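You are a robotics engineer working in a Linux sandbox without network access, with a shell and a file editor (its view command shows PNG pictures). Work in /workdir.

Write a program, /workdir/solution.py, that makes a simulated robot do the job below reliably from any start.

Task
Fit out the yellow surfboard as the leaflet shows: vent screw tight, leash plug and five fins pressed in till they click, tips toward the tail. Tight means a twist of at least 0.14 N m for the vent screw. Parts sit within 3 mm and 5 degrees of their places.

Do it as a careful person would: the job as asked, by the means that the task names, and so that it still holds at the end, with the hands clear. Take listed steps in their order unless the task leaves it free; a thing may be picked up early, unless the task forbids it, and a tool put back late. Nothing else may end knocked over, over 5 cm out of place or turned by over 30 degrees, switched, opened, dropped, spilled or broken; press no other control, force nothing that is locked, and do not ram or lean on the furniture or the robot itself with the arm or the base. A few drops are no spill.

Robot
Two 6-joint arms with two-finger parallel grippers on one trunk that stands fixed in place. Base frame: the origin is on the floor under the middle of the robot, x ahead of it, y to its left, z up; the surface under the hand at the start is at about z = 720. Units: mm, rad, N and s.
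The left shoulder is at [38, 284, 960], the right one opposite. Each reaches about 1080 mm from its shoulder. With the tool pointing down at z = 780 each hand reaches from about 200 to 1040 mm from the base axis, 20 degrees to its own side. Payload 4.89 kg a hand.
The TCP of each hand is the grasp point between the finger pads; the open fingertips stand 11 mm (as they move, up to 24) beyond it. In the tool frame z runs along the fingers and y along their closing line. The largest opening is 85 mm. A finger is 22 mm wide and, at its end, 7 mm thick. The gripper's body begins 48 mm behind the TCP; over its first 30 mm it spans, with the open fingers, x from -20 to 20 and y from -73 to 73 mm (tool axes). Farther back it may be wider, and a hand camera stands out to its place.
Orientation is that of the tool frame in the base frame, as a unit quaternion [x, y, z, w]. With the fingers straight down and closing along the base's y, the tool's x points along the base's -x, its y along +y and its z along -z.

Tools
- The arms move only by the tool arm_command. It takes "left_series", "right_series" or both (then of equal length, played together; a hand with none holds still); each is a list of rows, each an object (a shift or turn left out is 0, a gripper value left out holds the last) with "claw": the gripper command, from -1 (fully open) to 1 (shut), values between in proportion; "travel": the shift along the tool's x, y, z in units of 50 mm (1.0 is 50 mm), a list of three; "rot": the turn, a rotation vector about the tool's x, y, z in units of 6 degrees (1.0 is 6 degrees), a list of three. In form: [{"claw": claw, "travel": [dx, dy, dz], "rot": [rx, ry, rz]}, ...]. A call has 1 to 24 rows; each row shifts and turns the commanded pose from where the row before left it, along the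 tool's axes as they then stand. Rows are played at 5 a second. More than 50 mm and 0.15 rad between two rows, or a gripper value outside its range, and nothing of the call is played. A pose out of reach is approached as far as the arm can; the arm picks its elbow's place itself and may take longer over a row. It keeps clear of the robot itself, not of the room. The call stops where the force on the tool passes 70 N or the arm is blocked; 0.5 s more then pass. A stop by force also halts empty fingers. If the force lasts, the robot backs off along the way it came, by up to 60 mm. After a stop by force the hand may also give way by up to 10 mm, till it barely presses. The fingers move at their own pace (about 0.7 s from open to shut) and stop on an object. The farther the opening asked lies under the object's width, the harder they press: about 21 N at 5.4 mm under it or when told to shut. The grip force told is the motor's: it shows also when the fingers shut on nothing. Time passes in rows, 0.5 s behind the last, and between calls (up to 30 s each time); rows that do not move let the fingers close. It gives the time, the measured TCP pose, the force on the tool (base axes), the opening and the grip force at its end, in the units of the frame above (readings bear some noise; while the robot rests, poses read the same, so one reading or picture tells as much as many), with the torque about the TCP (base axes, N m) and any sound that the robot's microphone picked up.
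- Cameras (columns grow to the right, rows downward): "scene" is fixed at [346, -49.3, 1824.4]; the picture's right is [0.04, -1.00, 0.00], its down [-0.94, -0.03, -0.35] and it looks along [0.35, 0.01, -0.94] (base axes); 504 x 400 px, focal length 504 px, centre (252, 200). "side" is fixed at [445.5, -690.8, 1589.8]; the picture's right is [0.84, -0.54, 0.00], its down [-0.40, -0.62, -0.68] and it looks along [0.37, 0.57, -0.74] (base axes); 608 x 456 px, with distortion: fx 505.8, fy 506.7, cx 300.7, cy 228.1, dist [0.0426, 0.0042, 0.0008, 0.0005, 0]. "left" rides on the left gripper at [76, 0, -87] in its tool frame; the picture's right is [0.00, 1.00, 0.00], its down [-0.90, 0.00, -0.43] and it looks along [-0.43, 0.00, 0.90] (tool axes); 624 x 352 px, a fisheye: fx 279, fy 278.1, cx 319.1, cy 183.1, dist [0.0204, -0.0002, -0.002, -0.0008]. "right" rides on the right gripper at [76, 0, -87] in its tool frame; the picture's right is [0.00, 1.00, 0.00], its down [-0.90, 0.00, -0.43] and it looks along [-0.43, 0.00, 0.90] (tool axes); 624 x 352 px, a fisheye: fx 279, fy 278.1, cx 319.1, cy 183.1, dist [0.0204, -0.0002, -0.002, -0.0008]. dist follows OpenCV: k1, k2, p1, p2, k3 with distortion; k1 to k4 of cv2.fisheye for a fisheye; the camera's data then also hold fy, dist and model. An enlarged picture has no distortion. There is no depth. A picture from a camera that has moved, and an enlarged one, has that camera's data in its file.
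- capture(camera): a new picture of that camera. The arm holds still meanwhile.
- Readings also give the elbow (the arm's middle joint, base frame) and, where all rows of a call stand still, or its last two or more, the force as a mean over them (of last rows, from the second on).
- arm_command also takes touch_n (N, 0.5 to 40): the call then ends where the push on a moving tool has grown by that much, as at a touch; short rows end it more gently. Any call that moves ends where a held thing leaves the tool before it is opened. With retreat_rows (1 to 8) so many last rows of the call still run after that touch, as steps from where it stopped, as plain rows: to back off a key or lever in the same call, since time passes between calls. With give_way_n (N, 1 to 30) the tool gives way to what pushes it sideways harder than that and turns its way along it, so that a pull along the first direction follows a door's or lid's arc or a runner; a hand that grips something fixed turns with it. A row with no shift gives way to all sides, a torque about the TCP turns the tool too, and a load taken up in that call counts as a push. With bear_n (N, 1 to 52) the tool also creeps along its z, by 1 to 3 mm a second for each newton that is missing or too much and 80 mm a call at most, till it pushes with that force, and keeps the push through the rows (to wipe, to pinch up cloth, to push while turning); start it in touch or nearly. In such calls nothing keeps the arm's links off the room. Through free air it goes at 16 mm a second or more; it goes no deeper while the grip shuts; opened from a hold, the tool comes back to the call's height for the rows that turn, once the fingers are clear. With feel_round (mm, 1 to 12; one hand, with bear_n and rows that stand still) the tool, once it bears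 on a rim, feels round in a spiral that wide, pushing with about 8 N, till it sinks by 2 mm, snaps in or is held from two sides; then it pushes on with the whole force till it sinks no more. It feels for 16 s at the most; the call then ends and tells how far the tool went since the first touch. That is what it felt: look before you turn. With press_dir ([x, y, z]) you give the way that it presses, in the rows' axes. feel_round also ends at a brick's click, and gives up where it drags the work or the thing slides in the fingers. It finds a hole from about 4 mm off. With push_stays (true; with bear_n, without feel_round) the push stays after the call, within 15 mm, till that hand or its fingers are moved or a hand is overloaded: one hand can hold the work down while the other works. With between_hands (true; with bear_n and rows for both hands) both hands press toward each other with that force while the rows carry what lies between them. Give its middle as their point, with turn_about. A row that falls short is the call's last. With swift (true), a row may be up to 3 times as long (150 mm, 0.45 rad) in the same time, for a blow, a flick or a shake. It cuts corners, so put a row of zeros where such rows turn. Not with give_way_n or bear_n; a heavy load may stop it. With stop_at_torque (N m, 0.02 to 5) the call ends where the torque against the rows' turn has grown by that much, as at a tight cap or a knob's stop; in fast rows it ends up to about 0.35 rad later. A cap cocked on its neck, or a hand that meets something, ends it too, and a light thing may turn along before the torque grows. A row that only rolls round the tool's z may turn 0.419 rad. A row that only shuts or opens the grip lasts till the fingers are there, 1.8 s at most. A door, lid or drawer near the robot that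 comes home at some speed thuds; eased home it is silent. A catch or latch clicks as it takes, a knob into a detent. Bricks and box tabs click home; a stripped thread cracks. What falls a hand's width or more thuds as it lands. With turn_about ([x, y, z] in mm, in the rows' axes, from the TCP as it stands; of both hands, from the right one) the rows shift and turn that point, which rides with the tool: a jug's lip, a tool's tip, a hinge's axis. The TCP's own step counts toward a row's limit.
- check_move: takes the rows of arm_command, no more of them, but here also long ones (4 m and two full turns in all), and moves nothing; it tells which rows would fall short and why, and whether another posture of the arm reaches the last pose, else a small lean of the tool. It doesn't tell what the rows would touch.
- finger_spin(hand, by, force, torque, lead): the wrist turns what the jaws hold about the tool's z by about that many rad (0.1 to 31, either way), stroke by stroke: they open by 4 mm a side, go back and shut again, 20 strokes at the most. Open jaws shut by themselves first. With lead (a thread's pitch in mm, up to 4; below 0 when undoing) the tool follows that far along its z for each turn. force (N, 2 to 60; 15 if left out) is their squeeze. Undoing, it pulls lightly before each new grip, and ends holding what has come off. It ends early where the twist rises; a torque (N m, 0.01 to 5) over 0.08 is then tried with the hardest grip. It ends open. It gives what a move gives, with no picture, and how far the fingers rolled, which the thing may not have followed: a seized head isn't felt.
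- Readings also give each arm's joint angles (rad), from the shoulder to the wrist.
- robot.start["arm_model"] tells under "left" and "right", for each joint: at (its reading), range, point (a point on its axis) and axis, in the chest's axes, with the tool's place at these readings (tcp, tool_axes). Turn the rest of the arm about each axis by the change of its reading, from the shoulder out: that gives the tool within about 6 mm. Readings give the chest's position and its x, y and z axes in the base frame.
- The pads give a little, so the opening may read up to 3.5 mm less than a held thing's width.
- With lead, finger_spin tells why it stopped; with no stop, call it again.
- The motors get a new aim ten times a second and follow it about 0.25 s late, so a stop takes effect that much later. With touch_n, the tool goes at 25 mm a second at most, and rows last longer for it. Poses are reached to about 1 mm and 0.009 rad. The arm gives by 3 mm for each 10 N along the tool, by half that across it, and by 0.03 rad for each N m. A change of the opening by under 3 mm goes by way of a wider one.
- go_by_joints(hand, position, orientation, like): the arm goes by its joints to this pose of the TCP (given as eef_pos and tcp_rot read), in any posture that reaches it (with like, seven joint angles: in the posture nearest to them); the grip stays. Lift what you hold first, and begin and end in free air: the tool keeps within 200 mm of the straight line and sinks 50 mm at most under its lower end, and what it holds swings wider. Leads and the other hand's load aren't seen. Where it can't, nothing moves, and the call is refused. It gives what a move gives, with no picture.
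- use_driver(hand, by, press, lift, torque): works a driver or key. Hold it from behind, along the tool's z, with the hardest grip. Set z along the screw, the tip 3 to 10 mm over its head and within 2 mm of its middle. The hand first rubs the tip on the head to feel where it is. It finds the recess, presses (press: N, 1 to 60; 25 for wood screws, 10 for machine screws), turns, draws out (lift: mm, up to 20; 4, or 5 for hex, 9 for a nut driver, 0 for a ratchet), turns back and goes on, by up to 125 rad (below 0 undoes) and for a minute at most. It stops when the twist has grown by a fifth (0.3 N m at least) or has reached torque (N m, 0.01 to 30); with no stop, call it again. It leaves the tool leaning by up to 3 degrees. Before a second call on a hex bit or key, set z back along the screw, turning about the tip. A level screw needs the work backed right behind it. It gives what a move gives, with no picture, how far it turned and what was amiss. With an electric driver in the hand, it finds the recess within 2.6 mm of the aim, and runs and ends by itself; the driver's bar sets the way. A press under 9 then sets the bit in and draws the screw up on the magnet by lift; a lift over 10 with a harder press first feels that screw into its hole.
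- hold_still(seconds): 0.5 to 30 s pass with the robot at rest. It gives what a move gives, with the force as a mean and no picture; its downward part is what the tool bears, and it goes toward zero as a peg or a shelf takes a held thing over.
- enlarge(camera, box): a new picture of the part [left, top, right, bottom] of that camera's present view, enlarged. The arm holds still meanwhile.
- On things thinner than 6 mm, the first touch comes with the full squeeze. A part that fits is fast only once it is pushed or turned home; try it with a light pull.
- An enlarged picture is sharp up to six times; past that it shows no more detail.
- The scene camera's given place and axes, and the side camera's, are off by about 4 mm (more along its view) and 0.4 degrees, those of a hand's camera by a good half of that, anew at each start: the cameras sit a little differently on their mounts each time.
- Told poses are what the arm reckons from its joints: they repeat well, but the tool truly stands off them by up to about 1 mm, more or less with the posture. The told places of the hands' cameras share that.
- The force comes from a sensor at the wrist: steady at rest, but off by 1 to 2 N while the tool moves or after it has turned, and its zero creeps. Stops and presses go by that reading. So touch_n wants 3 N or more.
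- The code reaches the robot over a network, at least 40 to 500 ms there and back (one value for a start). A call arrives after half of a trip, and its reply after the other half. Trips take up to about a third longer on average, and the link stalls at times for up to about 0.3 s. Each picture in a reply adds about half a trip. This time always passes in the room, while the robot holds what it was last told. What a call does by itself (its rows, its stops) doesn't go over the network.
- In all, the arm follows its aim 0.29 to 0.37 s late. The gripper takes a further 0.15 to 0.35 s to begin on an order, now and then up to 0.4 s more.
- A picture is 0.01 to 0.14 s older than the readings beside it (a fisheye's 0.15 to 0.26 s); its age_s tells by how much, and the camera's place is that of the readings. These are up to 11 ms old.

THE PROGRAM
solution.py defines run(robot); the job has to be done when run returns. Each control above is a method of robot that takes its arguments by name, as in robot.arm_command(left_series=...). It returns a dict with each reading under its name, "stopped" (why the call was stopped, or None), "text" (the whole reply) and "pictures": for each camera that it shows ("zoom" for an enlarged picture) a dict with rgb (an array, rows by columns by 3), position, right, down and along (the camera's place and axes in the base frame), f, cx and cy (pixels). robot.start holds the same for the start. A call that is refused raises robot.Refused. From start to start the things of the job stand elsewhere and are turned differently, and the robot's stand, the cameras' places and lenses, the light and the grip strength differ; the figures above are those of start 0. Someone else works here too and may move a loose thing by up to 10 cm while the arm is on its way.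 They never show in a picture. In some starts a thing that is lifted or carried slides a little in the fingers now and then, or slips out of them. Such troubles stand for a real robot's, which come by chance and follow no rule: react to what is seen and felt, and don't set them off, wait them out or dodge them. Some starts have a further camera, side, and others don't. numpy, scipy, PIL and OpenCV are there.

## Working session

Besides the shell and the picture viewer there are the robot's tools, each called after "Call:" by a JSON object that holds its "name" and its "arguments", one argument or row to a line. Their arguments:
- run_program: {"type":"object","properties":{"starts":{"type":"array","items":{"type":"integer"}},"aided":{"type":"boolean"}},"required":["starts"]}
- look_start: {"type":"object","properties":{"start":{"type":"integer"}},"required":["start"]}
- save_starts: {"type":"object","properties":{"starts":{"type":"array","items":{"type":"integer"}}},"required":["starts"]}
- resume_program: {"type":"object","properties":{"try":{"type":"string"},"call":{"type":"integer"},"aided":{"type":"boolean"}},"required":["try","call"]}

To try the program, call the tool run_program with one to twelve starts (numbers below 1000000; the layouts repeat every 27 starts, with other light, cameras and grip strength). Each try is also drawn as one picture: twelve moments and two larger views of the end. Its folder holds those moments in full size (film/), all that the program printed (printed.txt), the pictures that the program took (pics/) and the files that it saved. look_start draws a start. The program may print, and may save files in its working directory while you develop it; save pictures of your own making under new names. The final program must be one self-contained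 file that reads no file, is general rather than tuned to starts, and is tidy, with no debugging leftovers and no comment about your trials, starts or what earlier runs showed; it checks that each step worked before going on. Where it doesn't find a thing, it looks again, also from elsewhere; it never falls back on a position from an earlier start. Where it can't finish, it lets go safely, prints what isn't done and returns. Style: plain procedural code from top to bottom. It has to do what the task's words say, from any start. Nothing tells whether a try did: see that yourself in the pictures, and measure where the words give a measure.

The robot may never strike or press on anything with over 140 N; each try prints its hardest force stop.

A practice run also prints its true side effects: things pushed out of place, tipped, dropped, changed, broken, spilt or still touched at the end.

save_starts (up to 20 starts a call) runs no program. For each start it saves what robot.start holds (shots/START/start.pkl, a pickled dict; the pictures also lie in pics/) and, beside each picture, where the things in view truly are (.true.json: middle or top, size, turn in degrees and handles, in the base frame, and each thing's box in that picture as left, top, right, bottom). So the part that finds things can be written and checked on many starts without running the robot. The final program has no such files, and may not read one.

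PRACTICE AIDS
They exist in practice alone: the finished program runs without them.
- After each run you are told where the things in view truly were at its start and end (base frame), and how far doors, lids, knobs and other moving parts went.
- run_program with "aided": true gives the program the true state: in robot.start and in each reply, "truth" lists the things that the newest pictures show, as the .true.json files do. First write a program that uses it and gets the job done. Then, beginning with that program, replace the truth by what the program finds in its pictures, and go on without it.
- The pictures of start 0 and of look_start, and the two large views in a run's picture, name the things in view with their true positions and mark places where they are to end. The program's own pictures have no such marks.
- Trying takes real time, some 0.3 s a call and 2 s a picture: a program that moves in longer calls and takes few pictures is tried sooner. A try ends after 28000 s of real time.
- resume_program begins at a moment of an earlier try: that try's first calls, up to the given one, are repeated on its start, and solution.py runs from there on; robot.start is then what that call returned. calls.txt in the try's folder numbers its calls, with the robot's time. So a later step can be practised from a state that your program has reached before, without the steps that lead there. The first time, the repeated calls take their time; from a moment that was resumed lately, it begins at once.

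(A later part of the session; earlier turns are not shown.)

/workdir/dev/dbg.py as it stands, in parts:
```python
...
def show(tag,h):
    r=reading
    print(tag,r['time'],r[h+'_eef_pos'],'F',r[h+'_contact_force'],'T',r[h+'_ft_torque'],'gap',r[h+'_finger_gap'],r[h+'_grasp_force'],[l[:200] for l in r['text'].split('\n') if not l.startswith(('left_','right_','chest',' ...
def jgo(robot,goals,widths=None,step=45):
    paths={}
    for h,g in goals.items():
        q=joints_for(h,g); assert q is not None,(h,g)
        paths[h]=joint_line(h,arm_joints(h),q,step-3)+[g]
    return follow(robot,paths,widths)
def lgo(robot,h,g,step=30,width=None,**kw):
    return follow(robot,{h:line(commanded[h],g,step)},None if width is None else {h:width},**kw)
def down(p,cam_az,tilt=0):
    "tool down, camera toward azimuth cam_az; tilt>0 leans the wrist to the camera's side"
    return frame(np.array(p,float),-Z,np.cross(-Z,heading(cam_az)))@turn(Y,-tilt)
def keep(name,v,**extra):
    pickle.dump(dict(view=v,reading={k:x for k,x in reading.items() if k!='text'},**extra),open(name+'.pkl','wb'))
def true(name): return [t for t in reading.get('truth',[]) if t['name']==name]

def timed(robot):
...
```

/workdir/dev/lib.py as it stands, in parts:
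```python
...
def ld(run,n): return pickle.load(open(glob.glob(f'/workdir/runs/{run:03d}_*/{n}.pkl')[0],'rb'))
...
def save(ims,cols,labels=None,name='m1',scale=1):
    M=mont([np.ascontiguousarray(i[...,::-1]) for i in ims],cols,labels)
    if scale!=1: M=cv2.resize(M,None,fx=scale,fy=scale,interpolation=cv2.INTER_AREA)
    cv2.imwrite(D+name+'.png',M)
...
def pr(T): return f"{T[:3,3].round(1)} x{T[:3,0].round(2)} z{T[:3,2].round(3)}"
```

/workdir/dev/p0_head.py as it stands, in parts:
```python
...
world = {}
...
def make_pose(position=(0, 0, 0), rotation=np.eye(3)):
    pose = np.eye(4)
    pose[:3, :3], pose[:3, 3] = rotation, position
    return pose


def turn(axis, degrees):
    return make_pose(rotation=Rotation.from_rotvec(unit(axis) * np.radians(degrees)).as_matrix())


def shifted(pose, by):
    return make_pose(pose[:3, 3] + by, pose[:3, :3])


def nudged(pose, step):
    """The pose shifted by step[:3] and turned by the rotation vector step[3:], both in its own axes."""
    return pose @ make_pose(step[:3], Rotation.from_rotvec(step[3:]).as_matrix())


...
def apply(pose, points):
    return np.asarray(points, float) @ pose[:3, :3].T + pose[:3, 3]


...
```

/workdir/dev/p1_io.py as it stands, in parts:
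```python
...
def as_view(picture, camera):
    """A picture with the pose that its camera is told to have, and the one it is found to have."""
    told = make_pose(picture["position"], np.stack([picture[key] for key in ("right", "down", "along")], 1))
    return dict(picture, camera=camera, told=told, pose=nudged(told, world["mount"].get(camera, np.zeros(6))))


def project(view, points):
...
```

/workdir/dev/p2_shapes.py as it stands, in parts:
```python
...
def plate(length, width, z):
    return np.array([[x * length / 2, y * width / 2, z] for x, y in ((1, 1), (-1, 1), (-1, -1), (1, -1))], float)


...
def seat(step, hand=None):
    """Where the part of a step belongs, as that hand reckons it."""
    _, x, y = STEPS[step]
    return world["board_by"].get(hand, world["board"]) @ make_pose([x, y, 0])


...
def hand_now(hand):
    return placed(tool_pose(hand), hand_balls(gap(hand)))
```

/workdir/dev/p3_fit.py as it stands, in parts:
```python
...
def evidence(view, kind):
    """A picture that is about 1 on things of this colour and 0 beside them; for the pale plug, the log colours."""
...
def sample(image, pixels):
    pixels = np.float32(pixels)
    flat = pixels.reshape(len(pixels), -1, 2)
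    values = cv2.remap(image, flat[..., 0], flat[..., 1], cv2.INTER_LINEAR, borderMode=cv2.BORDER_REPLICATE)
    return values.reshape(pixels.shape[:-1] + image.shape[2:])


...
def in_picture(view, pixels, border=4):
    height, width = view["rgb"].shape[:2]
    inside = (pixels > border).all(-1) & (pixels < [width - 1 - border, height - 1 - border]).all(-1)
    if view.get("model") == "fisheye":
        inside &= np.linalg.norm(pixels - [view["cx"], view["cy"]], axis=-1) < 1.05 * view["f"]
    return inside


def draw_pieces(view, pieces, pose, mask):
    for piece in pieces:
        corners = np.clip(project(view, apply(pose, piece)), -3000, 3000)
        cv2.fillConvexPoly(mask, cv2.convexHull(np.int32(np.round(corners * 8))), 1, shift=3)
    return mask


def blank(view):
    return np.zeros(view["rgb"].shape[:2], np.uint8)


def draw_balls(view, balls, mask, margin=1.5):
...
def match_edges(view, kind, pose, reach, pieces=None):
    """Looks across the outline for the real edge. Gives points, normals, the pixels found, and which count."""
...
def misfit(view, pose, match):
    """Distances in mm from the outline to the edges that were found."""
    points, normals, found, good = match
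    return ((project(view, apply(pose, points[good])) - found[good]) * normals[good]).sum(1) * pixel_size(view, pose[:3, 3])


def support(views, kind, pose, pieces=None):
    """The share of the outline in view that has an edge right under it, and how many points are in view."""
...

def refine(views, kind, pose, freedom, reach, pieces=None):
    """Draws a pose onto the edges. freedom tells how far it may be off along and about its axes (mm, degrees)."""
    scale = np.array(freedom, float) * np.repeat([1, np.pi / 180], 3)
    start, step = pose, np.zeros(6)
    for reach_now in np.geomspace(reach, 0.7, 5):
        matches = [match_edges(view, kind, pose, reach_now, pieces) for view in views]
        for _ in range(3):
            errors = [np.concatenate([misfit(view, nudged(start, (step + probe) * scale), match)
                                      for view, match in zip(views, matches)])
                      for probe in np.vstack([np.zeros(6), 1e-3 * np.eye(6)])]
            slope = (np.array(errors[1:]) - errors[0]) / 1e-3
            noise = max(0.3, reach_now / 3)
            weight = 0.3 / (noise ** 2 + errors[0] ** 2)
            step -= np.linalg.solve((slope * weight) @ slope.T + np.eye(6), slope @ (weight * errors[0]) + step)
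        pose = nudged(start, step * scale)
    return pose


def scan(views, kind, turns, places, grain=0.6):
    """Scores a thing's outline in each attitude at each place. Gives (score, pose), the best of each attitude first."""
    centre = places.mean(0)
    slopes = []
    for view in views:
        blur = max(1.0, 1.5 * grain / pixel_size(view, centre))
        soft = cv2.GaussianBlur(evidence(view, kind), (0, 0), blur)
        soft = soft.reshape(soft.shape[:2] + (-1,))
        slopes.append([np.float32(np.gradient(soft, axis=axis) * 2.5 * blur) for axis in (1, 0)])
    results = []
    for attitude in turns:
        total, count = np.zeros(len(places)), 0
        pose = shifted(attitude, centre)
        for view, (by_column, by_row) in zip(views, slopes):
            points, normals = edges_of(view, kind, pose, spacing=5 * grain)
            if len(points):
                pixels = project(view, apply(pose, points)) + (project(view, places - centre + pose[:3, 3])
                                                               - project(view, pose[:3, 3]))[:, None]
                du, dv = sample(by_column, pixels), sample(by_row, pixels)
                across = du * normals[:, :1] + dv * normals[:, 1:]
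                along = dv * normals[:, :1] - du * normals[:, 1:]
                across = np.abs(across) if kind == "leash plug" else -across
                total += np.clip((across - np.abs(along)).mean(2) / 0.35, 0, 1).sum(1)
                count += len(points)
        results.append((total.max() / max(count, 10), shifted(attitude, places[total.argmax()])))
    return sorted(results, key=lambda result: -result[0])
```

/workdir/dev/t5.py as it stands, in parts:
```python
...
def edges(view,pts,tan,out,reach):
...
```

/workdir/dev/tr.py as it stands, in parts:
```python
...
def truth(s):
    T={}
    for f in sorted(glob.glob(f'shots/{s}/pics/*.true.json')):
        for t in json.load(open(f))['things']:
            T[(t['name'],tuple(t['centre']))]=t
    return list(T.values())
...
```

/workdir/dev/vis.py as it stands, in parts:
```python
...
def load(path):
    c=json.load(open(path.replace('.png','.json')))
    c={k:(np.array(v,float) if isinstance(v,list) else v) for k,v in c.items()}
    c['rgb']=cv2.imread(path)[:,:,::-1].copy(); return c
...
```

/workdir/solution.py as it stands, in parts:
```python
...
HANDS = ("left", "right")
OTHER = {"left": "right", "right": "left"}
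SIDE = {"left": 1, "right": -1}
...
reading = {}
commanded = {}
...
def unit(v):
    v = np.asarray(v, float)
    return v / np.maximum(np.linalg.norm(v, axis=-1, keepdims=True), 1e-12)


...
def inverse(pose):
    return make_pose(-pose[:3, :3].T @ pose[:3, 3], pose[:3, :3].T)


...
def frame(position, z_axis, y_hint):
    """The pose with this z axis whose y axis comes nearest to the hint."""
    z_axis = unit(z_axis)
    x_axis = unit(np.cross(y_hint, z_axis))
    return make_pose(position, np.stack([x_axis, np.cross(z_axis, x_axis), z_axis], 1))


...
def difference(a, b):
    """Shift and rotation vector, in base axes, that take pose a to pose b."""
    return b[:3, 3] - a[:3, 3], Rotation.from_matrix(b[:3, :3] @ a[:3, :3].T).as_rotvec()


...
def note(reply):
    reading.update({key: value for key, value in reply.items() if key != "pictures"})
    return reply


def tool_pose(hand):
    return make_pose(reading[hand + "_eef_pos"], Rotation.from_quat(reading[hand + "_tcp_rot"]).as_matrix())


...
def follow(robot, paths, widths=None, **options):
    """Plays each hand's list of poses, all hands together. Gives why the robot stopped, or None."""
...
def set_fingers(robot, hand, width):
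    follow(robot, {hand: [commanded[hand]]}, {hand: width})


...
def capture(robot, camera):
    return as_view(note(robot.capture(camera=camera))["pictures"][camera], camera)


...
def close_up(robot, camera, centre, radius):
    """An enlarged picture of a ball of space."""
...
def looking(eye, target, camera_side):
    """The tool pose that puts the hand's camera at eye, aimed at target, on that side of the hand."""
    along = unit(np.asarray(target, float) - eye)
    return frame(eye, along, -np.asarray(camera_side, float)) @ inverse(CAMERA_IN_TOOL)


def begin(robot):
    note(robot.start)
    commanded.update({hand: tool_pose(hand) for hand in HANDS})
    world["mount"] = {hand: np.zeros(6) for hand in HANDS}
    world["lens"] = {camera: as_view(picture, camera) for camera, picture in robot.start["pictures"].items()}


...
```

View /workdir/start0/pics/000_scene.png

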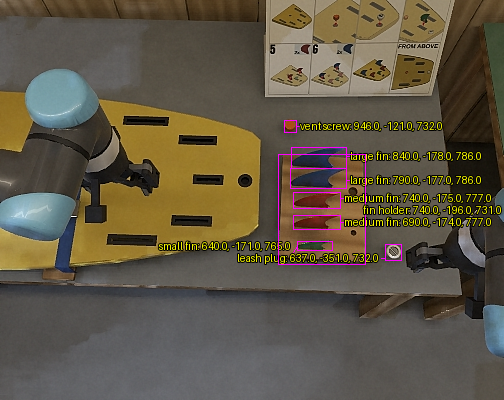

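View /workdir/start0/pics/000_side.png

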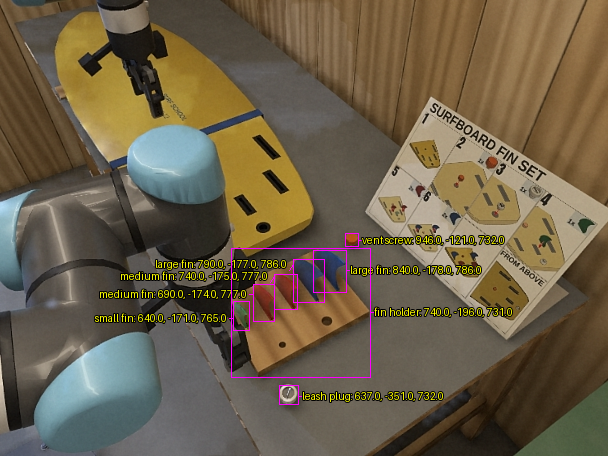

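```bash
cd /workdir; cat dev/e5.py; cat dev/tr.py dev/vis.py dev/mont.py; ls runs runs/009*; python3 -c "
import sys; sys.path.insert(0,'dev')
from tr import truth
import json
t=truth(0)
print(t if not isinstance(t,dict) else json.dumps(t)[:2500])"
```

```text
def run(robot):
    t0=time.time()
    robot=timed(robot); begin(robot)
    # calibration views
    for k,(a,tl) in enumerate(((100,0),(260,0),(180,-25),(180,20))):
        jgo(robot,{'left':down([740+ (0 if tl==0 else tl),110,900],a,tl)})
        follow(robot,{'left':[commanded['left']]*2})
        keep(f'calL{k}',capture(robot,'left'))
        if k==1: keep(f'calLz{k}',close_up(robot,'left',np.array([780,66,782.]),60))
    jgo(robot,{'left':down([600,300,1000],180)})
    for k,(a,tl) in enumerate(((100,0),(260,0),(180,-25),(180,20))):
        jgo(robot,{'right':down([720+ (0 if tl==0 else tl),30,910],a,tl)})
        follow(robot,{'right':[commanded['right']]*2})
        keep(f'calR{k}',capture(robot,'right'))
        if k==1: keep(f'calRz{k}',close_up(robot,'right',np.array([780,66,782.]),60))
    eye=np.array([520,-150,1050.]); tg=np.array([700,30,950.]); v=unit(tg-eye)
    OBS=looking(eye,tg,-Z); AWAY=shifted(OBS,[0,-330,0])
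    jgo(robot,{'right':OBS})
    zt=-(Z-(Z@v)*v)
    FACE=frame(tg,zt,v); FACE=FACE if joints_for('left',FACE) is not None else frame(tg,zt,-v)
    EDGE=frame(tg,zt,np.cross(zt,-v))
    print(joints_for('left',FACE),joints_for('left',EDGE))
    def snap(n,r=None,c=tg):
        follow(robot,{'left':[commanded['left']]*2})
        keep(n,capture(robot,'right') if r is None else close_up(robot,'right',c,r))
    jgo(robot,{'left':EDGE}); snap('g_edge85'); 
    set_fingers(robot,'left',45); snap('g_edge45',80,apply(EDGE,[0,0,-35]))
    set_fingers(robot,'left',20); snap('g_edge20',80,apply(EDGE,[0,0,-35]))
    jgo(robot,{'left':FACE}); snap('g_face20'); snap('g_face20z',90,apply(FACE,[30,0,-45]))
    # small fin, medium, large: show and put back
    for n,(x,z) in enumerate(((670,797),(720,818),(870,835))):
        if n==2: break
        G=down([x,-175,z],90)
        jgo(robot,{'right':AWAY})
        jgo(robot,{'left':shifted(G,[0,0,120])},{'left':22})
        lgo(robot,'left',G,15); set_fingers(robot,'left',0); show('grip','left')
        lgo(robot,'left',shifted(G,[0,0,120]),15)
        jgo(robot,{'left':FACE},step=30); jgo(robot,{'right':OBS}); snap(f'fin{n}',75,apply(FACE,[0,0,25])); show('shown','left')
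        print(true('small fin'),true('medium fin'))
        jgo(robot,{'right':AWAY})
        jgo(robot,{'left':shifted(G,[0,0,120])},step=30)
        lgo(robot,'left',shifted(G,[0,0,20]),15); lgo(robot,'left',G,4,touch_n=6); show('back','left')
        set_fingers(robot,'left',22); lgo(robot,'left',shifted(G,[0,0,120]),30)
    G=down([601,-219,757],120)
    jgo(robot,{'left':shifted(G,[0,0,180])},{'left':50}); lgo(robot,'left',shifted(G,[0,0,40]),25); 
    follow(robot,{'left':[commanded['left']]*2}); keep('screw_own0',close_up(robot,'left',np.array([601,-219,732.]),30))
    lgo(robot,'left',G,15); set_fingers(robot,'left',0); show('grip','left')
    lgo(robot,'left',shifted(G,[0,0,180]),15)
    jgo(robot,{'left':EDGE},step=30); jgo(robot,{'right':OBS}); snap('screw',28,apply(EDGE,[0,0,25])); show('shown','left')
    print(time.time()-t0,robot.T)
import json,glob,pickle
def truth(s):
    T={}
    for f in sorted(glob.glob(f'shots/{s}/pics/*.true.json')):
        for t in json.load(open(f))['things']:
            T[(t['name'],tuple(t['centre']))]=t
    return list(T.values())
if __name__=='__main__':
    for s in range(40):
        d=pickle.load(open(f'shots/{s}/start.pkl','rb'))
        print(s,'L',d['left_eef_pos'],'R',d['right_eef_pos'],list(d['pictures']),d['chest position'], d['pictures']['scene']['position'],d['pictures']['scene']['f'],d['pictures']['scene']['rgb'].shape,d['pictures']['right']['rgb'].shape,d['pictures']['right']['f'])
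        for t in truth(s):
            if 'large' in t['name'] or 'medium' in t['name']: continue
            print('    ',{k:v for k,v in t.items() if k!='box'})
import numpy as np, cv2, json, pickle, glob
def load(path):
    c=json.load(open(path.replace('.png','.json')))
    c={k:(np.array(v,float) if isinstance(v,list) else v) for k,v in c.items()}
    c['rgb']=cv2.imread(path)[:,:,::-1].copy(); return c
def proj(cam,P):
    P=np.array(P,float)-cam['position']
    x,y,z=P@cam['right'],P@cam['down'],P@cam['along']
    if cam.get('model')=='fisheye':
        r=np.hypot(x,y); th=np.arctan2(r,z); k=cam['dist']
        s=th*(1+k[0]*th**2+k[1]*th**4+k[2]*th**6+k[3]*th**8)/np.maximum(r,1e-9)
        x,y=x*s,y*s
    else:
        x,y=x/z,y/z
        if cam.get('model')=='radial':
            k1,k2,p1,p2,k3=cam['dist']; r2=x*x+y*y; s=1+k1*r2+k2*r2**2+k3*r2**3
            x,y=x*s+2*p1*x*y+p2*(r2+2*x*x),y*s+p1*(r2+2*y*y)+2*p2*x*y
    return np.stack([cam['cx']+cam['f']*x,cam['cy']+cam.get('fy',cam['f'])*y],-1)
def plane(cam,o,ex,ey,xs,ys):
    X,Y=np.meshgrid(xs,ys); P=np.array(o,float)+X[...,None]*np.array(ex,float)+Y[...,None]*np.array(ey,float)
    u=proj(cam,P).astype(np.float32)
    return cv2.remap(cam['rgb'],u[...,0],u[...,1],cv2.INTER_LINEAR)
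def top(cam,z,x0,x1,y0,y1,res):
    return plane(cam,[0,0,z],[1,0,0],[0,1,0],np.arange(x0,x1,res),np.arange(y0,y1,res))
import sys, cv2, numpy as np
def mont(ims, cols, labels=None):
    h=max(i.shape[0] for i in ims); w=max(i.shape[1] for i in ims)
    rows=(len(ims)+cols-1)//cols
    M=np.zeros((rows*h,cols*w,3),np.uint8)
    for k,i in enumerate(ims):
        r,c=divmod(k,cols)
        M[r*h:r*h+i.shape[0],c*w:c*w+i.shape[1]]=i
        if labels: cv2.putText(M,str(labels[k]),(c*w+4,r*h+18),0,0.6,(255,255,255),2)
    return M
if __name__=='__main__':
    out=sys.argv[1]; cols=int(sys.argv[2]); sc=float(sys.argv[3]); fs=sys.argv[4:]
    ims=[cv2.resize(cv2.imread(f),None,fx=sc,fy=sc,interpolation=cv2.INTER_AREA if sc<1 else cv2.INTER_CUBIC) for f in fs]
    cv2.imwrite(out,mont(ims,cols,[f.replace('pics/','').replace('.png','')[-22:] for f in fs]))
runs:
003_start20
004_start0
005_start0
006_start0
007_start27
008_start46
009_start46

runs/009_start46:
calL0.pkl
calL1.pkl
calL2.pkl
calL3.pkl
calLz1.pkl
calR0.pkl
calR1.pkl
calR2.pkl
calR3.pkl
calRz1.pkl
calls.txt
film
film.png
fin0.pkl
fin1.pkl
g_edge20.pkl
g_edge45.pkl
g_edge85.pkl
g_face20.pkl
g_face20z.pkl
pics
printed.txt
screw.pkl
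screw_own0.pkl
solution.py
[{'name': 'large fin', 'centre': [840.0, -178.0, 786.0], 'size': [112.0, 7.0, 116.0], 'yaw': -92.0, 'tilt': 0, 'foot_top_z': [728.0, 844.0], 'box': [313, 250, 346, 292]}, {'name': 'large fin', 'centre': [790.0, -177.0, 786.0], 'size': [112.0, 7.0, 116.0], 'yaw': -92.0, 'tilt': 0, 'foot_top_z': [728.0, 844.0], 'box': [293, 259, 324, 302]}, {'name': 'medium fin', 'centre': [740.0, -175.0, 777.0], 'size': [92.0, 7.0, 99.0], 'yaw': -92.0, 'tilt': 0, 'foot_top_z': [728.0, 827.0], 'box': [274, 274, 297, 309]}, {'name': 'medium fin', 'centre': [690.0, -174.0, 777.0], 'size': [92.0, 7.0, 99.0], 'yaw': -92.0, 'tilt': 0, 'foot_top_z': [728.0, 827.0], 'box': [253, 284, 274, 321]}, {'name': 'small fin', 'centre': [640.0, -171.0, 765.0], 'size': [70.0, 7.0, 74.0], 'yaw': -92.0, 'tilt': 0, 'foot_top_z': [728.0, 802.0], 'box': [233, 301, 249, 330]}, {'name': 'leash plug', 'centre': [637.0, -351.0, 732.0], 'size': [32.0, 32.0, 25.0], 'yaw': -138.0, 'tilt': 0, 'foot_top_z': [720.0, 745.0], 'box': [279, 385, 298, 404]}, {'name': 'vent screw', 'centre': [946.0, -121.0, 732.0], 'size': [28.0, 27.0, 25.0], 'yaw': 180.0, 'tilt': 0, 'foot_top_z': [720.0, 745.0], 'box': [345, 233, 358, 246]}, {'name': 'fin holder', 'centre': [740.0, -196.0, 731.0], 'size': [190.0, 250.0, 22.0], 'yaw': -92.0, 'tilt': 0, 'foot_top_z': [720.0, 742.0], 'box': [231, 248, 370, 377]}]
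```

```bash
cd /workdir; python3 - <<'E'
import sys,pickle; sys.path.insert(0,'dev')
from tr import truth
B=pickle.load(open('dev/boards.pkl','rb'))
for s in range(27):
    T={t['name']:t for t in truth(s)}
    d=pickle.load(open(f'shots/{s}/start.pkl','rb'))
    f=lambda n:(f"({T[n]['centre'][0]:.0f},{T[n]['centre'][1]:.0f}) y{T[n]['yaw']:.0f} t{T[n].get('tilt')}" if n in T else '-')
    print(s,B[s][0].round(),'H',f('fin holder'),'S',f('vent screw'),'P',f('leash plug'),'L',[round(v) for v in d['left_eef_pos']],'R',[round(v) for v in d['right_eef_pos']],'side' in d['pictures'], [ (t['name'],t['centre'][:2]) for t in T.values() if 'leaf' in t['name']])
E
```

```text
0 [779. -17.] H (740,-196) y-92 t0 S (946,-121) y180 t0 P (637,-351) y-138 t0 L [656, 187, 1033] R [538, -351, 1030] True []
1 [783.  84.] H (723,-114) y-95 t0 S (934,-127) y-52 t0 P (617,48) y-71 t0 L [697, 325, 989] R [669, -289, 1058] True []
2 [776.  32.] H (714,-171) y-97 t0 S (888,-135) y-132 t0 P (617,55) y-109 t0 L [530, 183, 1008] R [587, -309, 1002] True []
3 [781.  81.] H (786,-76) y-92 t0 S (889,-260) y68 t0 P (599,-8) y-52 t0 L [611, 239, 1035] R [699, -280, 1003] True [('leaflet', [1062.0, -129.0])]
4 [783.  27.] H (849,-108) y-95 t0 S (689,-313) y-39 t0 P (633,-224) y35 t0 L [528, 189, 1099] R [580, -314, 1014] True []
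5 [733. 131.] H - S (627,68) y122 t0 P (636,-203) y81 t0 L [653, 395, 1060] R [527, -191, 1081] True []
6 [729.  79.] H - S (551,-241) y-28 t0 P (651,-129) y84 t0 L [654, 212, 1026] R [493, -266, 1057] True []
7 [830.  34.] H (828,-146) y-90 t0 S (674,-168) y-153 t0 P (803,-295) y-16 t0 L [623, 224, 1000] R [694, -314, 1007] True []
8 [782.  32.] H - S (950,-175) y70 t0 P (681,-333) y122 t0 L [615, 295, 1098] R [596, -360, 1093] True []
9 [828. -19.] H (809,-190) y-69 t0 S (617,-199) y-180 t180 P (1023,-187) y176 t0 L [589, 163, 1092] R [569, -329, 1057] True []
10 [722.  30.] H (757,-195) y-106 t0 S (620,-318) y158 t180 P (884,15) y-27 t0 L [546, 126, 1029] R [558, -322, 1054] True []
11 [776.  31.] H (756,-137) y-74 t0 S (970,-120) y-52 t0 P (655,-345) y42 t0 L [540, 146, 1056] R [545, -235, 1025] True []
12 [787. -67.] H (743,-287) y-75 t0 S (768,-121) y70 t0 P (915,-254) y87 t0 L [668, 187, 1034] R [583, -420, 1071] True []
13 [778. -17.] H (794,-234) y-87 t0 S (613,-55) y-164 t0 P (946,-76) y111 t0 L [548, 118, 1085] R [563, -295, 1048] True []
14 [776.  30.] H (706,-115) y-85 t0 S (764,-272) y166 t0 P (882,-143) y-10 t0 L [524, 199, 997] R [594, -286, 1014] True []
15 [730.  82.] H (757,-75) y-94 t0 S (938,-170) y158 t180 P (744,-244) y61 t0 L [538, 158, 1051] R [578, -326, 1017] True []
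16 [729.  82.] H (796,-137) y-103 t0 S (884,41) y-163 t0 P (618,-7) y75 t0 L [605, 238, 1080] R [621, -252, 1083] True []
17 [779.  27.] H (726,-124) y-93 t0 S (851,-284) y175 t0 P (705,-276) y86 t0 L [546, 128, 1089] R [582, -316, 1006] True []
18 [782.  31.] H (862,-140) y-110 t0 S (609,-133) y142 t0 P (590,32) y-9 t0 L [676, 305, 996] R [585, -240, 1028] True []
19 [779. -13.] H (770,-200) y-90 t0 S (601,-219) y126 t0 P (775,-72) y8 t0 L [594, 138, 1085] R [671, -357, 1037] True []
20 [832. -15.] H (820,-200) y-90 t0 S (655,-49) y129 t0 P (833,-82) y-14 t90 L [669, 223, 1006] R [667, -299, 1026] True []
21 [778. -64.] H (868,-265) y-89 t0 S (704,-311) y-123 t0 P (633,-84) y-117 t0 L [549, 110, 1019] R [620, -407, 1017] True []
22 [785. 134.] H - S (693,-216) y126 t0 P (622,51) y-136 t0 L [650, 363, 1038] R [665, -308, 1044] True []
23 [779.  87.] H (709,-27) y-98 t0 S (892,-104) y173 t0 P (598,-255) y-100 t0 L [663, 364, 995] R [508, -237, 1073] True []
24 [784.  81.] H (711,-42) y-83 t0 S (723,-201) y79 t0 P (885,22) y160 t0 L [504, 243, 1049] R [523, -202, 1013] True []
25 [773.  79.] H (764,-128) y-101 t0 S (589,-82) y-25 t0 P (745,23) y16 t60 L [588, 286, 994] R [698, -395, 1010] True []
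26 [730.  81.] H (709,-94) y-91 t0 S (877,-38) y168 t0 P (718,-268) y-177 t0 L [642, 276, 1055] R [529, -186, 1094] True []
```

```bash
cd /workdir; python3 - <<'E'
exec(open('/workdir/dev/lib.py').read())
ims=[pickle.load(open(f'shots/{s}/start.pkl','rb'))['pictures']['scene']['rgb'] for s in (1,2,4,7,9,12,15,20,25)]
ims=[cv2.resize(i,(504,int(i.shape[0]*504/i.shape[1]))) for i in ims]
save(ims,3,[1,2,4,7,9,12,15,20,25])
E
```

```text
(no output)
```

View /workdir/dev/m1.png

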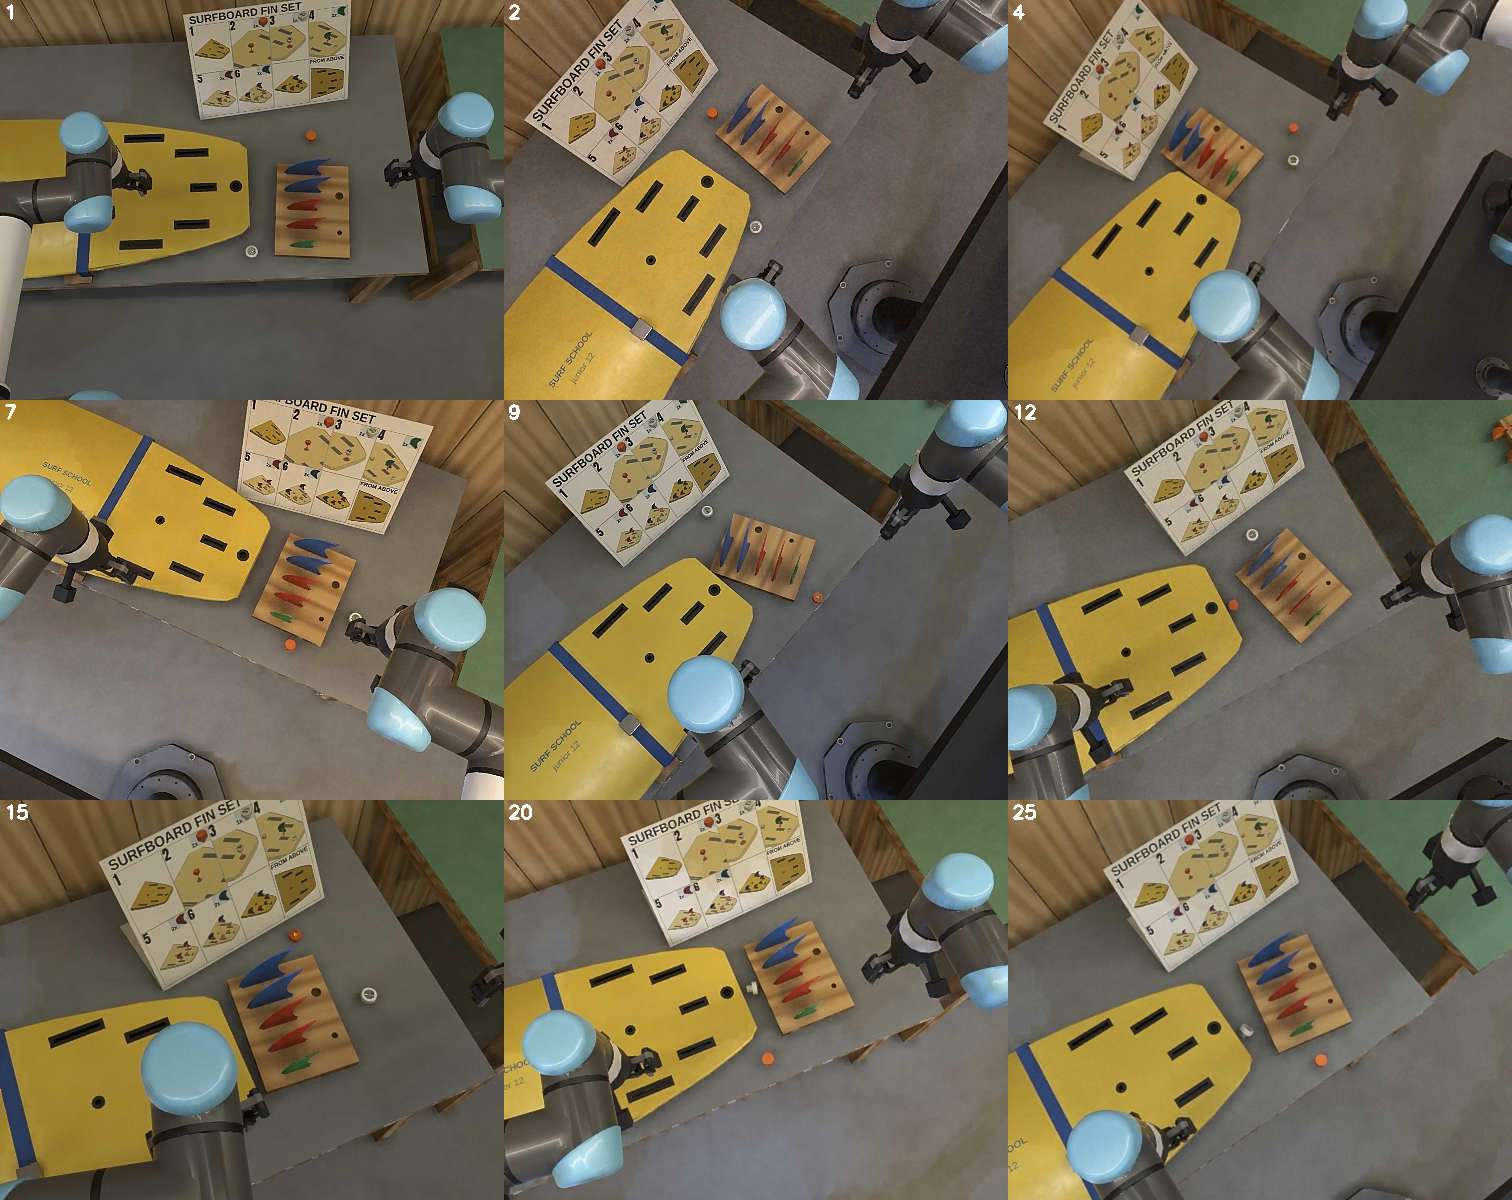

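```bash
cd /workdir; cat > dev/p5_find.py <<'E'


# ---------------------------------------------------------------- finding the board and the holder

AREA_LOW, AREA_HIGH, GRAIN = np.array([400.0, -600.0]), np.array([1300.0, 700.0]), 4.0


def plan_points(z, grain=GRAIN, low=AREA_LOW, high=AREA_HIGH):
    xs, ys = np.meshgrid(np.arange(low[0], high[0], grain), np.arange(low[1], high[1], grain))
    return np.stack([xs, ys, np.full_like(xs, z)], -1)


def from_above(views, kind, z):
    """A plan of where this colour shows, if all of it lay at height z."""
    plans = []
    for view in views:
        pixels = project(view, plan_points(z))
        plans.append(sample(evidence(view, kind), pixels) * in_picture(view, pixels))
    return np.mean(plans, axis=0)


def stencil(outlines, degrees, rim):
    """A filter that gives 1 where the turned outlines are filled and a rim round them is empty."""
    inside = np.zeros((161, 161), np.uint8)
    for corners in outlines:
        cv2.fillConvexPoly(inside, np.int32((apply(turn(Z, degrees), corners)[:, :2] / GRAIN + 80) * 8), 1, shift=3)
    around = cv2.dilate(inside, np.ones((3, 3), np.uint8), iterations=int(rim / GRAIN)) - inside
    return np.float32(inside / inside.sum() - around / around.sum())


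def best_match(layers, z):
    """The place and heading at which the layers (plan, outlines, rim) match best, with the score."""
    def score_at(degrees):
        scores = sum(cv2.filter2D(plan, -1, stencil(outlines, degrees, rim), borderType=cv2.BORDER_CONSTANT)
                     for plan, outlines, rim in layers) / len(layers)
        return scores.max(), degrees, np.unravel_index(scores.argmax(), scores.shape)

    rough = max(score_at(degrees) for degrees in range(-180, 180, 6))[1]
    score, degrees, cell = max(score_at(degrees) for degrees in range(rough - 4, rough + 5))
    return score, shifted(turn(Z, degrees), plan_points(z)[cell])


def find_board(views):
    """The board, by the pattern of its dark sockets."""
    score, pose = max((best_match([(-from_above([view], "board", DECK_Z), FLANGES, 12)], DECK_Z) for view in views),
                      key=lambda match: match[0])
    return pose if score > 0.35 else None


def slot_in_holder(index):
    return make_pose([HOLDER_SLOT_X, HOLDER_SLOTS[index][1], 0])


def find_holder(views):
    """The holder, by its wood and the row of coloured fins in it."""
    matches = []
    for view in views:
        wood = from_above([view], "holder", HOLDER_TOP)
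        layers = []
        for kind, (tab, height) in FINS.items():
            outlines = [apply(slot_in_holder(index), plate(0.8 * tab, 16, 0))
                        for index, slot in enumerate(HOLDER_SLOTS) if slot[0] == kind]
            layers.append((from_above([view], kind, HOLDER_TOP + 0.3 * height), outlines, 60))
            wood = np.maximum(wood, from_above([view], kind, HOLDER_TOP))
        matches.append(best_match(layers + [(wood, [plate(*HOLDER_SIZE, 0)], 16)] * 3, HOLDER_TOP))
    score, pose = max(matches, key=lambda match: match[0])
    return pose if score > 0.45 else None


# ---------------------------------------------------------------- calibrating the cameras on the board

def fit_board(views, board, mount, mount_freedom, board_freedom, reach):
    """Fits the board's pose and the offset of the camera that took the views to the rims of the sockets."""
    scale = np.concatenate([mount_freedom, board_freedom]) * np.tile(np.repeat([1, np.pi / 180], 3), 2)

    def state(step):
        offset = mount + (step * scale)[:6]
        return [dict(view, pose=nudged(view["told"], offset)) for view in views], nudged(board, (step * scale)[6:]), offset

    def errors(step):
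        moved, pose, _ = state(step)
        return np.concatenate([misfit(view, pose, match) for view, match in zip(moved, matches)])

    for view in views:
        evidence(view, "socket")
    step = np.zeros(12)
    for reach_now in np.geomspace(reach, 1.0, 5):
        moved, pose, _ = state(step)
        matches = [match_edges(view, "socket", pose, reach_now, FLANGES) for view in moved]
        step = robust_steps(errors, step, max(0.3, reach_now / 3))
    moved, pose, offset = state(step)
    return pose, offset, support(moved, "socket", pose, FLANGES)[0]
E
python3 - <<'E'
import re
p='/workdir/dev/p3_fit.py'; s=open(p).read()
old=s[s.index("def refine("):s.index("def scan(")]
new='''def robust_steps(errors, step, noise):
    """Gauss-Newton steps that make the errors small, discount outliers and keep the step itself near unit size."""
    for _ in range(3):
        now = errors(step)
        slope = np.array([(errors(step + probe) - now) / 1e-3 for probe in 1e-3 * np.eye(len(step))])
        weight = 0.3 / (noise ** 2 + now ** 2)
        step = step - np.linalg.solve((slope * weight) @ slope.T + np.eye(len(step)), slope @ (weight * now) + step)
    return step


def refine(views, kind, pose, freedom, reach, pieces=None):
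    """Draws a pose onto the edges. freedom tells how far it may be off along and about its axes (mm, degrees)."""
    def errors(step):
        return np.concatenate([misfit(view, nudged(pose, step * scale), match) for view, match in zip(views, matches)])

    scale = np.array(freedom, float) * np.repeat([1, np.pi / 180], 3)
    step = np.zeros(6)
    for reach_now in np.geomspace(reach, 0.7, 5):
        matches = [match_edges(view, kind, nudged(pose, step * scale), reach_now, pieces) for view in views]
        step = robust_steps(errors, step, max(0.3, reach_now / 3))
    return nudged(pose, step * scale)


'''
open(p,'w').write(s.replace(old,new))
E
cat > dev/t9.py <<'E'
exec(open('/workdir/dev/lib.py').read())
from tr import truth
os.chdir('/workdir')
B=pickle.load(open('dev/boards.pkl','rb'))
world['mount']={}
for s in range(0,27):
    d=pickle.load(open(f'shots/{s}/start.pkl','rb'))
    v=as_view(d['pictures']['scene'],'scene')
    t=time.time()
    sc,b=best_match([(-from_above([v], "board", DECK_Z), FLANGES, 12)], DECK_Z)
    h=find_holder([v])
    T={t['name']:t for t in truth(s)}
    yaw=lambda T:round(np.degrees(np.arctan2(T[1,0],T[0,0])))
    print(s,round(sc,2),b[:2,3]-B[s%27][0].round(),yaw(b),'H',None if h is None else (h[:2,3],yaw(h)),(T['fin holder']['centre'],T['fin holder']['yaw']) if 'fin holder' in T else '',round(time.time()-t,1))
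for H in 'LR':
    V=[ld(9,f'cal{H}{k}')['view'] for k in range(4)]
    t=time.time()
    b,m,q=fit_board(V,shifted(turn(Z,-89),[784,-12,782]),np.zeros(6),[3,3,3,.4,.4,.4],[10,10,1,.02,.02,2],9)
    print(pr(b),m*[1,1,1,100,100,100],q,time.time()-t)
E
python3 dev/t9.py; python3 dev/t5.py | grep mount
```

```text
0 0.69 [-3.  1.] -90 H (array([ 740., -196.]), -92) ([740.0, -196.0, 731.0], -92.0) 15.1
1 0.63 [1. 0.] -90 H (array([ 732., -112.]), -94) ([723.0, -114.0, 731.0], -95.0) 14.0
2 0.78 [-4.  0.] -90 H (array([ 708., -164.]), -97) ([714.0, -171.0, 731.0], -97.0) 13.8
3 0.61 [-1.  7.] -90 H (array([788., -72.]), -91) ([786.0, -76.0, 731.0], -92.0) 14.1
4 0.53 [1. 5.] -90 H (array([ 856., -104.]), -94) ([849.0, -108.0, 731.0], -95.0) 14.8
5 0.5 [3. 1.] -90 H (array([796., -12.]), -92)  15.1
6 0.49 [ 7. 17.] -89 H None  14.4
7 0.72 [-2.  2.] -90 H (array([ 828., -144.]), -90) ([828.0, -146.0, 731.0], -90.0) 14.2
8 0.6 [-2. -4.] -90 H (array([ 744., -100.]), -76)  14.3
9 0.6 [-4. -1.] -90 H (array([ 804., -188.]), -67) ([809.0, -190.0, 731.0], -69.0) 14.7
10 0.62 [-2. -2.] -90 H (array([ 752., -196.]), -104) ([757.0, -195.0, 731.0], -106.0) 15.2
11 0.38 [-8.  5.] -90 H (array([ 744., -124.]), -73) ([756.0, -137.0, 731.0], -74.0) 15.1
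12 0.66 [-3. -1.] -90 H (array([ 748., -284.]), -75) ([743.0, -287.0, 731.0], -75.0) 14.8
13 0.7 [6. 9.] -90 H (array([ 800., -224.]), -85) ([794.0, -234.0, 731.0], -87.0) 13.8
14 0.48 [-4.  6.] -90 H (array([ 700., -112.]), -84) ([706.0, -115.0, 731.0], -85.0) 13.3
15 0.26 [-14.   6.] -94 H (array([752., -72.]), -94) ([757.0, -75.0, 731.0], -94.0) 13.2
16 0.61 [7. 2.] -90 H (array([ 808., -132.]), -102) ([796.0, -137.0, 731.0], -103.0) 14.3
17 0.5 [ 9. -3.] -90 H (array([ 736., -132.]), -94) ([726.0, -124.0, 731.0], -93.0) 14.0
18 0.54 [ -6. -11.] -90 H (array([ 860., -152.]), -109) ([862.0, -140.0, 731.0], -110.0) 15.1
19 0.54 [ 1. -3.] -90 H (array([ 768., -196.]), -89) ([770.0, -200.0, 731.0], -90.0) 13.7
20 0.54 [-4. -1.] -90 H (array([ 820., -196.]), -90) ([820.0, -200.0, 731.0], -90.0) 14.1
21 0.58 [-2.  0.] -90 H (array([ 868., -260.]), -88) ([868.0, -265.0, 731.0], -89.0) 13.9
22 0.63 [ 7. -6.] -90 H (array([868.,   4.]), -64)  14.4
23 0.69 [-3.  1.] -90 H (array([708., -24.]), -97) ([709.0, -27.0, 731.0], -98.0) 13.8
24 0.69 [0. 3.] -90 H (array([716., -40.]), -82) ([711.0, -42.0, 731.0], -83.0) 13.2
25 0.56 [-5. -7.] -90 H (array([ 752., -136.]), -101) ([764.0, -128.0, 731.0], -101.0) 14.7
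26 0.52 [-6. -5.] -90 H (array([ 704., -100.]), -90) ([709.0, -94.0, 731.0], -91.0) 14.3
[780.5 -16.9 782.1] x[ 0. -1. -0.] z[ 0. -0.  1.] [ 0.76 -1.89 -0.74 -0.29  0.27 -0.34] 0.8990311065782763 0.4862520694732666
[780.5 -18.3 782.7] x[-0. -1. -0.] z[ 0. -0.  1.] [-2.6   1.66  2.74  0.01  0.14 -0.16] 0.9183551847437426 0.37685322761535645
left mount [ 0.8  -1.65 -0.71 -0.22  0.24 -0.27] board [780.42 -16.96 782.24  90.03] 
left mount [ 0.66 -1.79 -0.8  -0.28  0.3  -0.32] board [780.45 -16.74 782.32  90.05] 
right mount [-2.41  1.73  2.69  0.03  0.07 -0.19] board [780.55 -18.34 782.72  90.  ] 
right mount [-2.71  1.54  2.79 -0.04  0.2  -0.19] board [780.55 -18.25 782.71  90.02] 
```

```bash
cd /workdir; cat >> dev/dbg.py <<'E'
def checkpoint(name):
    pickle.dump(dict(world={k:v for k,v in world.items()},commanded=dict(commanded)),open(name+'.ck','wb'))
    print('CHECKPOINT',name,reading['time'])
def restore(robot,run,name):
    import glob
    d=pickle.load(open(glob.glob(f'/workdir/runs/{run:03d}_*/{name}.ck')[0],'rb'))
    world.update(d['world']); commanded.update(d['commanded']); note(robot.start)
E
cat > dev/x6.py <<'E'
PARK={h:down([480,560*SIDE[h],1050],180) for h in HANDS}
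def rest(robot,h): follow(robot,{h:[commanded[h]]})
def calib(robot):
    jgo(robot,PARK); v=capture(robot,'scene'); keep('scene',v)
    world['board']=find_board([v]); world['board_by']={}
    for h in HANDS:
        c=world['board'][:3,3]+([-40,127,118] if h=='left' else [-60,47,128])
        if h=='right': c[1]=min(c[1],100)
        V=[]
        for k,(a,tl) in enumerate(((100,0),(180,-25),(180,20),(260,0))):
            jgo(robot,{h:down(c+[tl,0,0],a,tl)}); rest(robot,h); V.append(capture(robot,h))
        b,m,q=fit_board(V,world['board'],np.zeros(6),[3,3,3,.4,.4,.4],[10,10,1,.02,.02,2],12)
        print(h,b[:3,3].round(1),b[:3,0].round(3),(m*[1,1,1,100,100,100]).round(2),q)
        world['board']=world['board_by'][h]=b; world['mount'][h]=m
        jgo(robot,{h:PARK[h]})
def settle(robot,h,goal,tol=.3):
    for _ in range(4):
        s,t=difference(tool_pose(h),goal)
        if np.linalg.norm(s)<tol and np.linalg.norm(t)<.005: break
        c=commanded[h]
        follow(robot,{h:[make_pose(c[:3,3]+s,Rotation.from_rotvec(t).as_matrix()@c[:3,:3])]*2})
    print('   settled',np.round(difference(tool_pose(h),goal)[0],2))
def sight(robot,h,step,guess,tag,radius=30):
    kind=STEPS[step][0]; S=seat(step,h); V=[]
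    for cam in (h,OTHER[h]):
        c=(S[:3,3]+guess[:3,3])/2+[0,0,4 if kind in ROUNDS else 15]
        v=close_up(robot,cam,c,radius)
        hands=draw_balls(v,hand_now(h),blank(v))
        v['hidden']=cv2.dilate(draw_pieces(v,SHAPES[kind],guess,hands.copy()),np.ones((9,9),np.uint8))
        B=world['board_by'][h]
        _,m,q=fit_board([v],B,world['mount'][cam],[1e-3,1e-3,1e-3,.4,.4,1e-3],[1e-3]*6,3)
        v['pose']=nudged(v['told'],m); print('   reg',cam,((m-world['mount'][cam])[3:5]*np.linalg.norm(c-v['pose'][:3,3])).round(2),round(q,2))
        v['hidden']=hands; V.append(v)
    P=refine(V,kind,guess,[3,2,3,2,5,2 if kind in FINS else 20],4)
    for v in V: keep(tag+v['camera'],dict(v,evidence={}),P=P,guess=guess,S=S,kind=kind)
    s,t=difference(S,P); print('   sight',tag,'off seat',s.round(2),np.degrees(t).round(1),'vs guess',difference(guess,P)[0].round(2),support(V,kind,P))
    return P
def pick(robot,h,G,w):
    jgo(robot,{h:shifted(G,[0,0,130])},{h:w}); lgo(robot,h,G,20); set_fingers(robot,h,0); show('grip',h)
    T=tool_pose(h); lgo(robot,h,shifted(G,[0,0,130]),15); show('lifted',h); return T
def tr(kind): print('   truth',[(t['centre'],t['yaw'],t.get('tilt')) for t in true(kind)])
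def hover(robot,h,step,inhand,tag,high=25,radius=30):
    S=seat(step,h); kind=STEPS[step][0]
    G=shifted(S,[0,0,high])@inverse(inhand)
    jgo(robot,{h:shifted(G,[0,0,90])},step=30); lgo(robot,h,G,20)
    jgo(robot,{OTHER[h]:looking(S[:3,3]+unit([-.5,-.75,.42])*300,S[:3,3],-Z)}); rest(robot,OTHER[h])
    P=sight(robot,h,step,tool_pose(h)@inhand,tag,radius); tr(kind)
    if kind in ROUNDS: P=frame(P[:3,3],P[:3,2],S[:3,1])
    return inverse(tool_pose(h))@P
E
cat > dev/e6.py <<'E'
def run(robot):
    t0=time.time(); robot=timed(robot); begin(robot)
    sc=true('vent screw')[0]['centre']
    calib(robot); checkpoint('cal')
    h='left'; S=seat(0,h)
    G=down([sc[0],sc[1],757],150); T=pick(robot,h,G,50)
    part=frame([T[0,3],T[1,3],731],Z,S[:3,1]); inhand=inverse(T)@part
    inhand=hover(robot,h,0,inhand,'screw',20)
    G=shifted(S,[0,0,14])@inverse(inhand); lgo(robot,h,G,10); settle(robot,h,G); checkpoint('screw_hover')
    sight(robot,h,0,tool_pose(h)@inhand,'screw2')
    lgo(robot,h,shifted(commanded[h],[0,0,-14]),1.5,touch_n=5); show('touch',h)
    print('part z',(tool_pose(h)@inhand)[:3,3]-S[:3,3])
    sight(robot,h,0,tool_pose(h)@inhand,'screw3'); tr('vent screw'); checkpoint('screw_touch')
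    for k in range(3):
        r=note(robot.finger_spin(hand=h,by=20,lead=1.5,torque=.2)); commanded[h]=tool_pose(h); show('spin',h); print(r['text'][:700])
        sight(robot,h,0,tool_pose(h)@inhand,f'screw4{k}'); tr('vent screw')
        if r['stopped']: break
    lgo(robot,h,shifted(commanded[h],[0,0,100]),20)
    print(time.time()-t0,robot.T)
E
cat > dev/mk <<'E'
#!/bin/bash
cd /workdir; cat dev/p[0-9]_*.py $(for f in "$@"; do echo dev/$f.py; done) > solution.py; python3 -m py_compile solution.py && wc -l solution.py
E
chmod +x dev/mk; dev/mk dbg x6 e6
```

```text
795 solution.py
```

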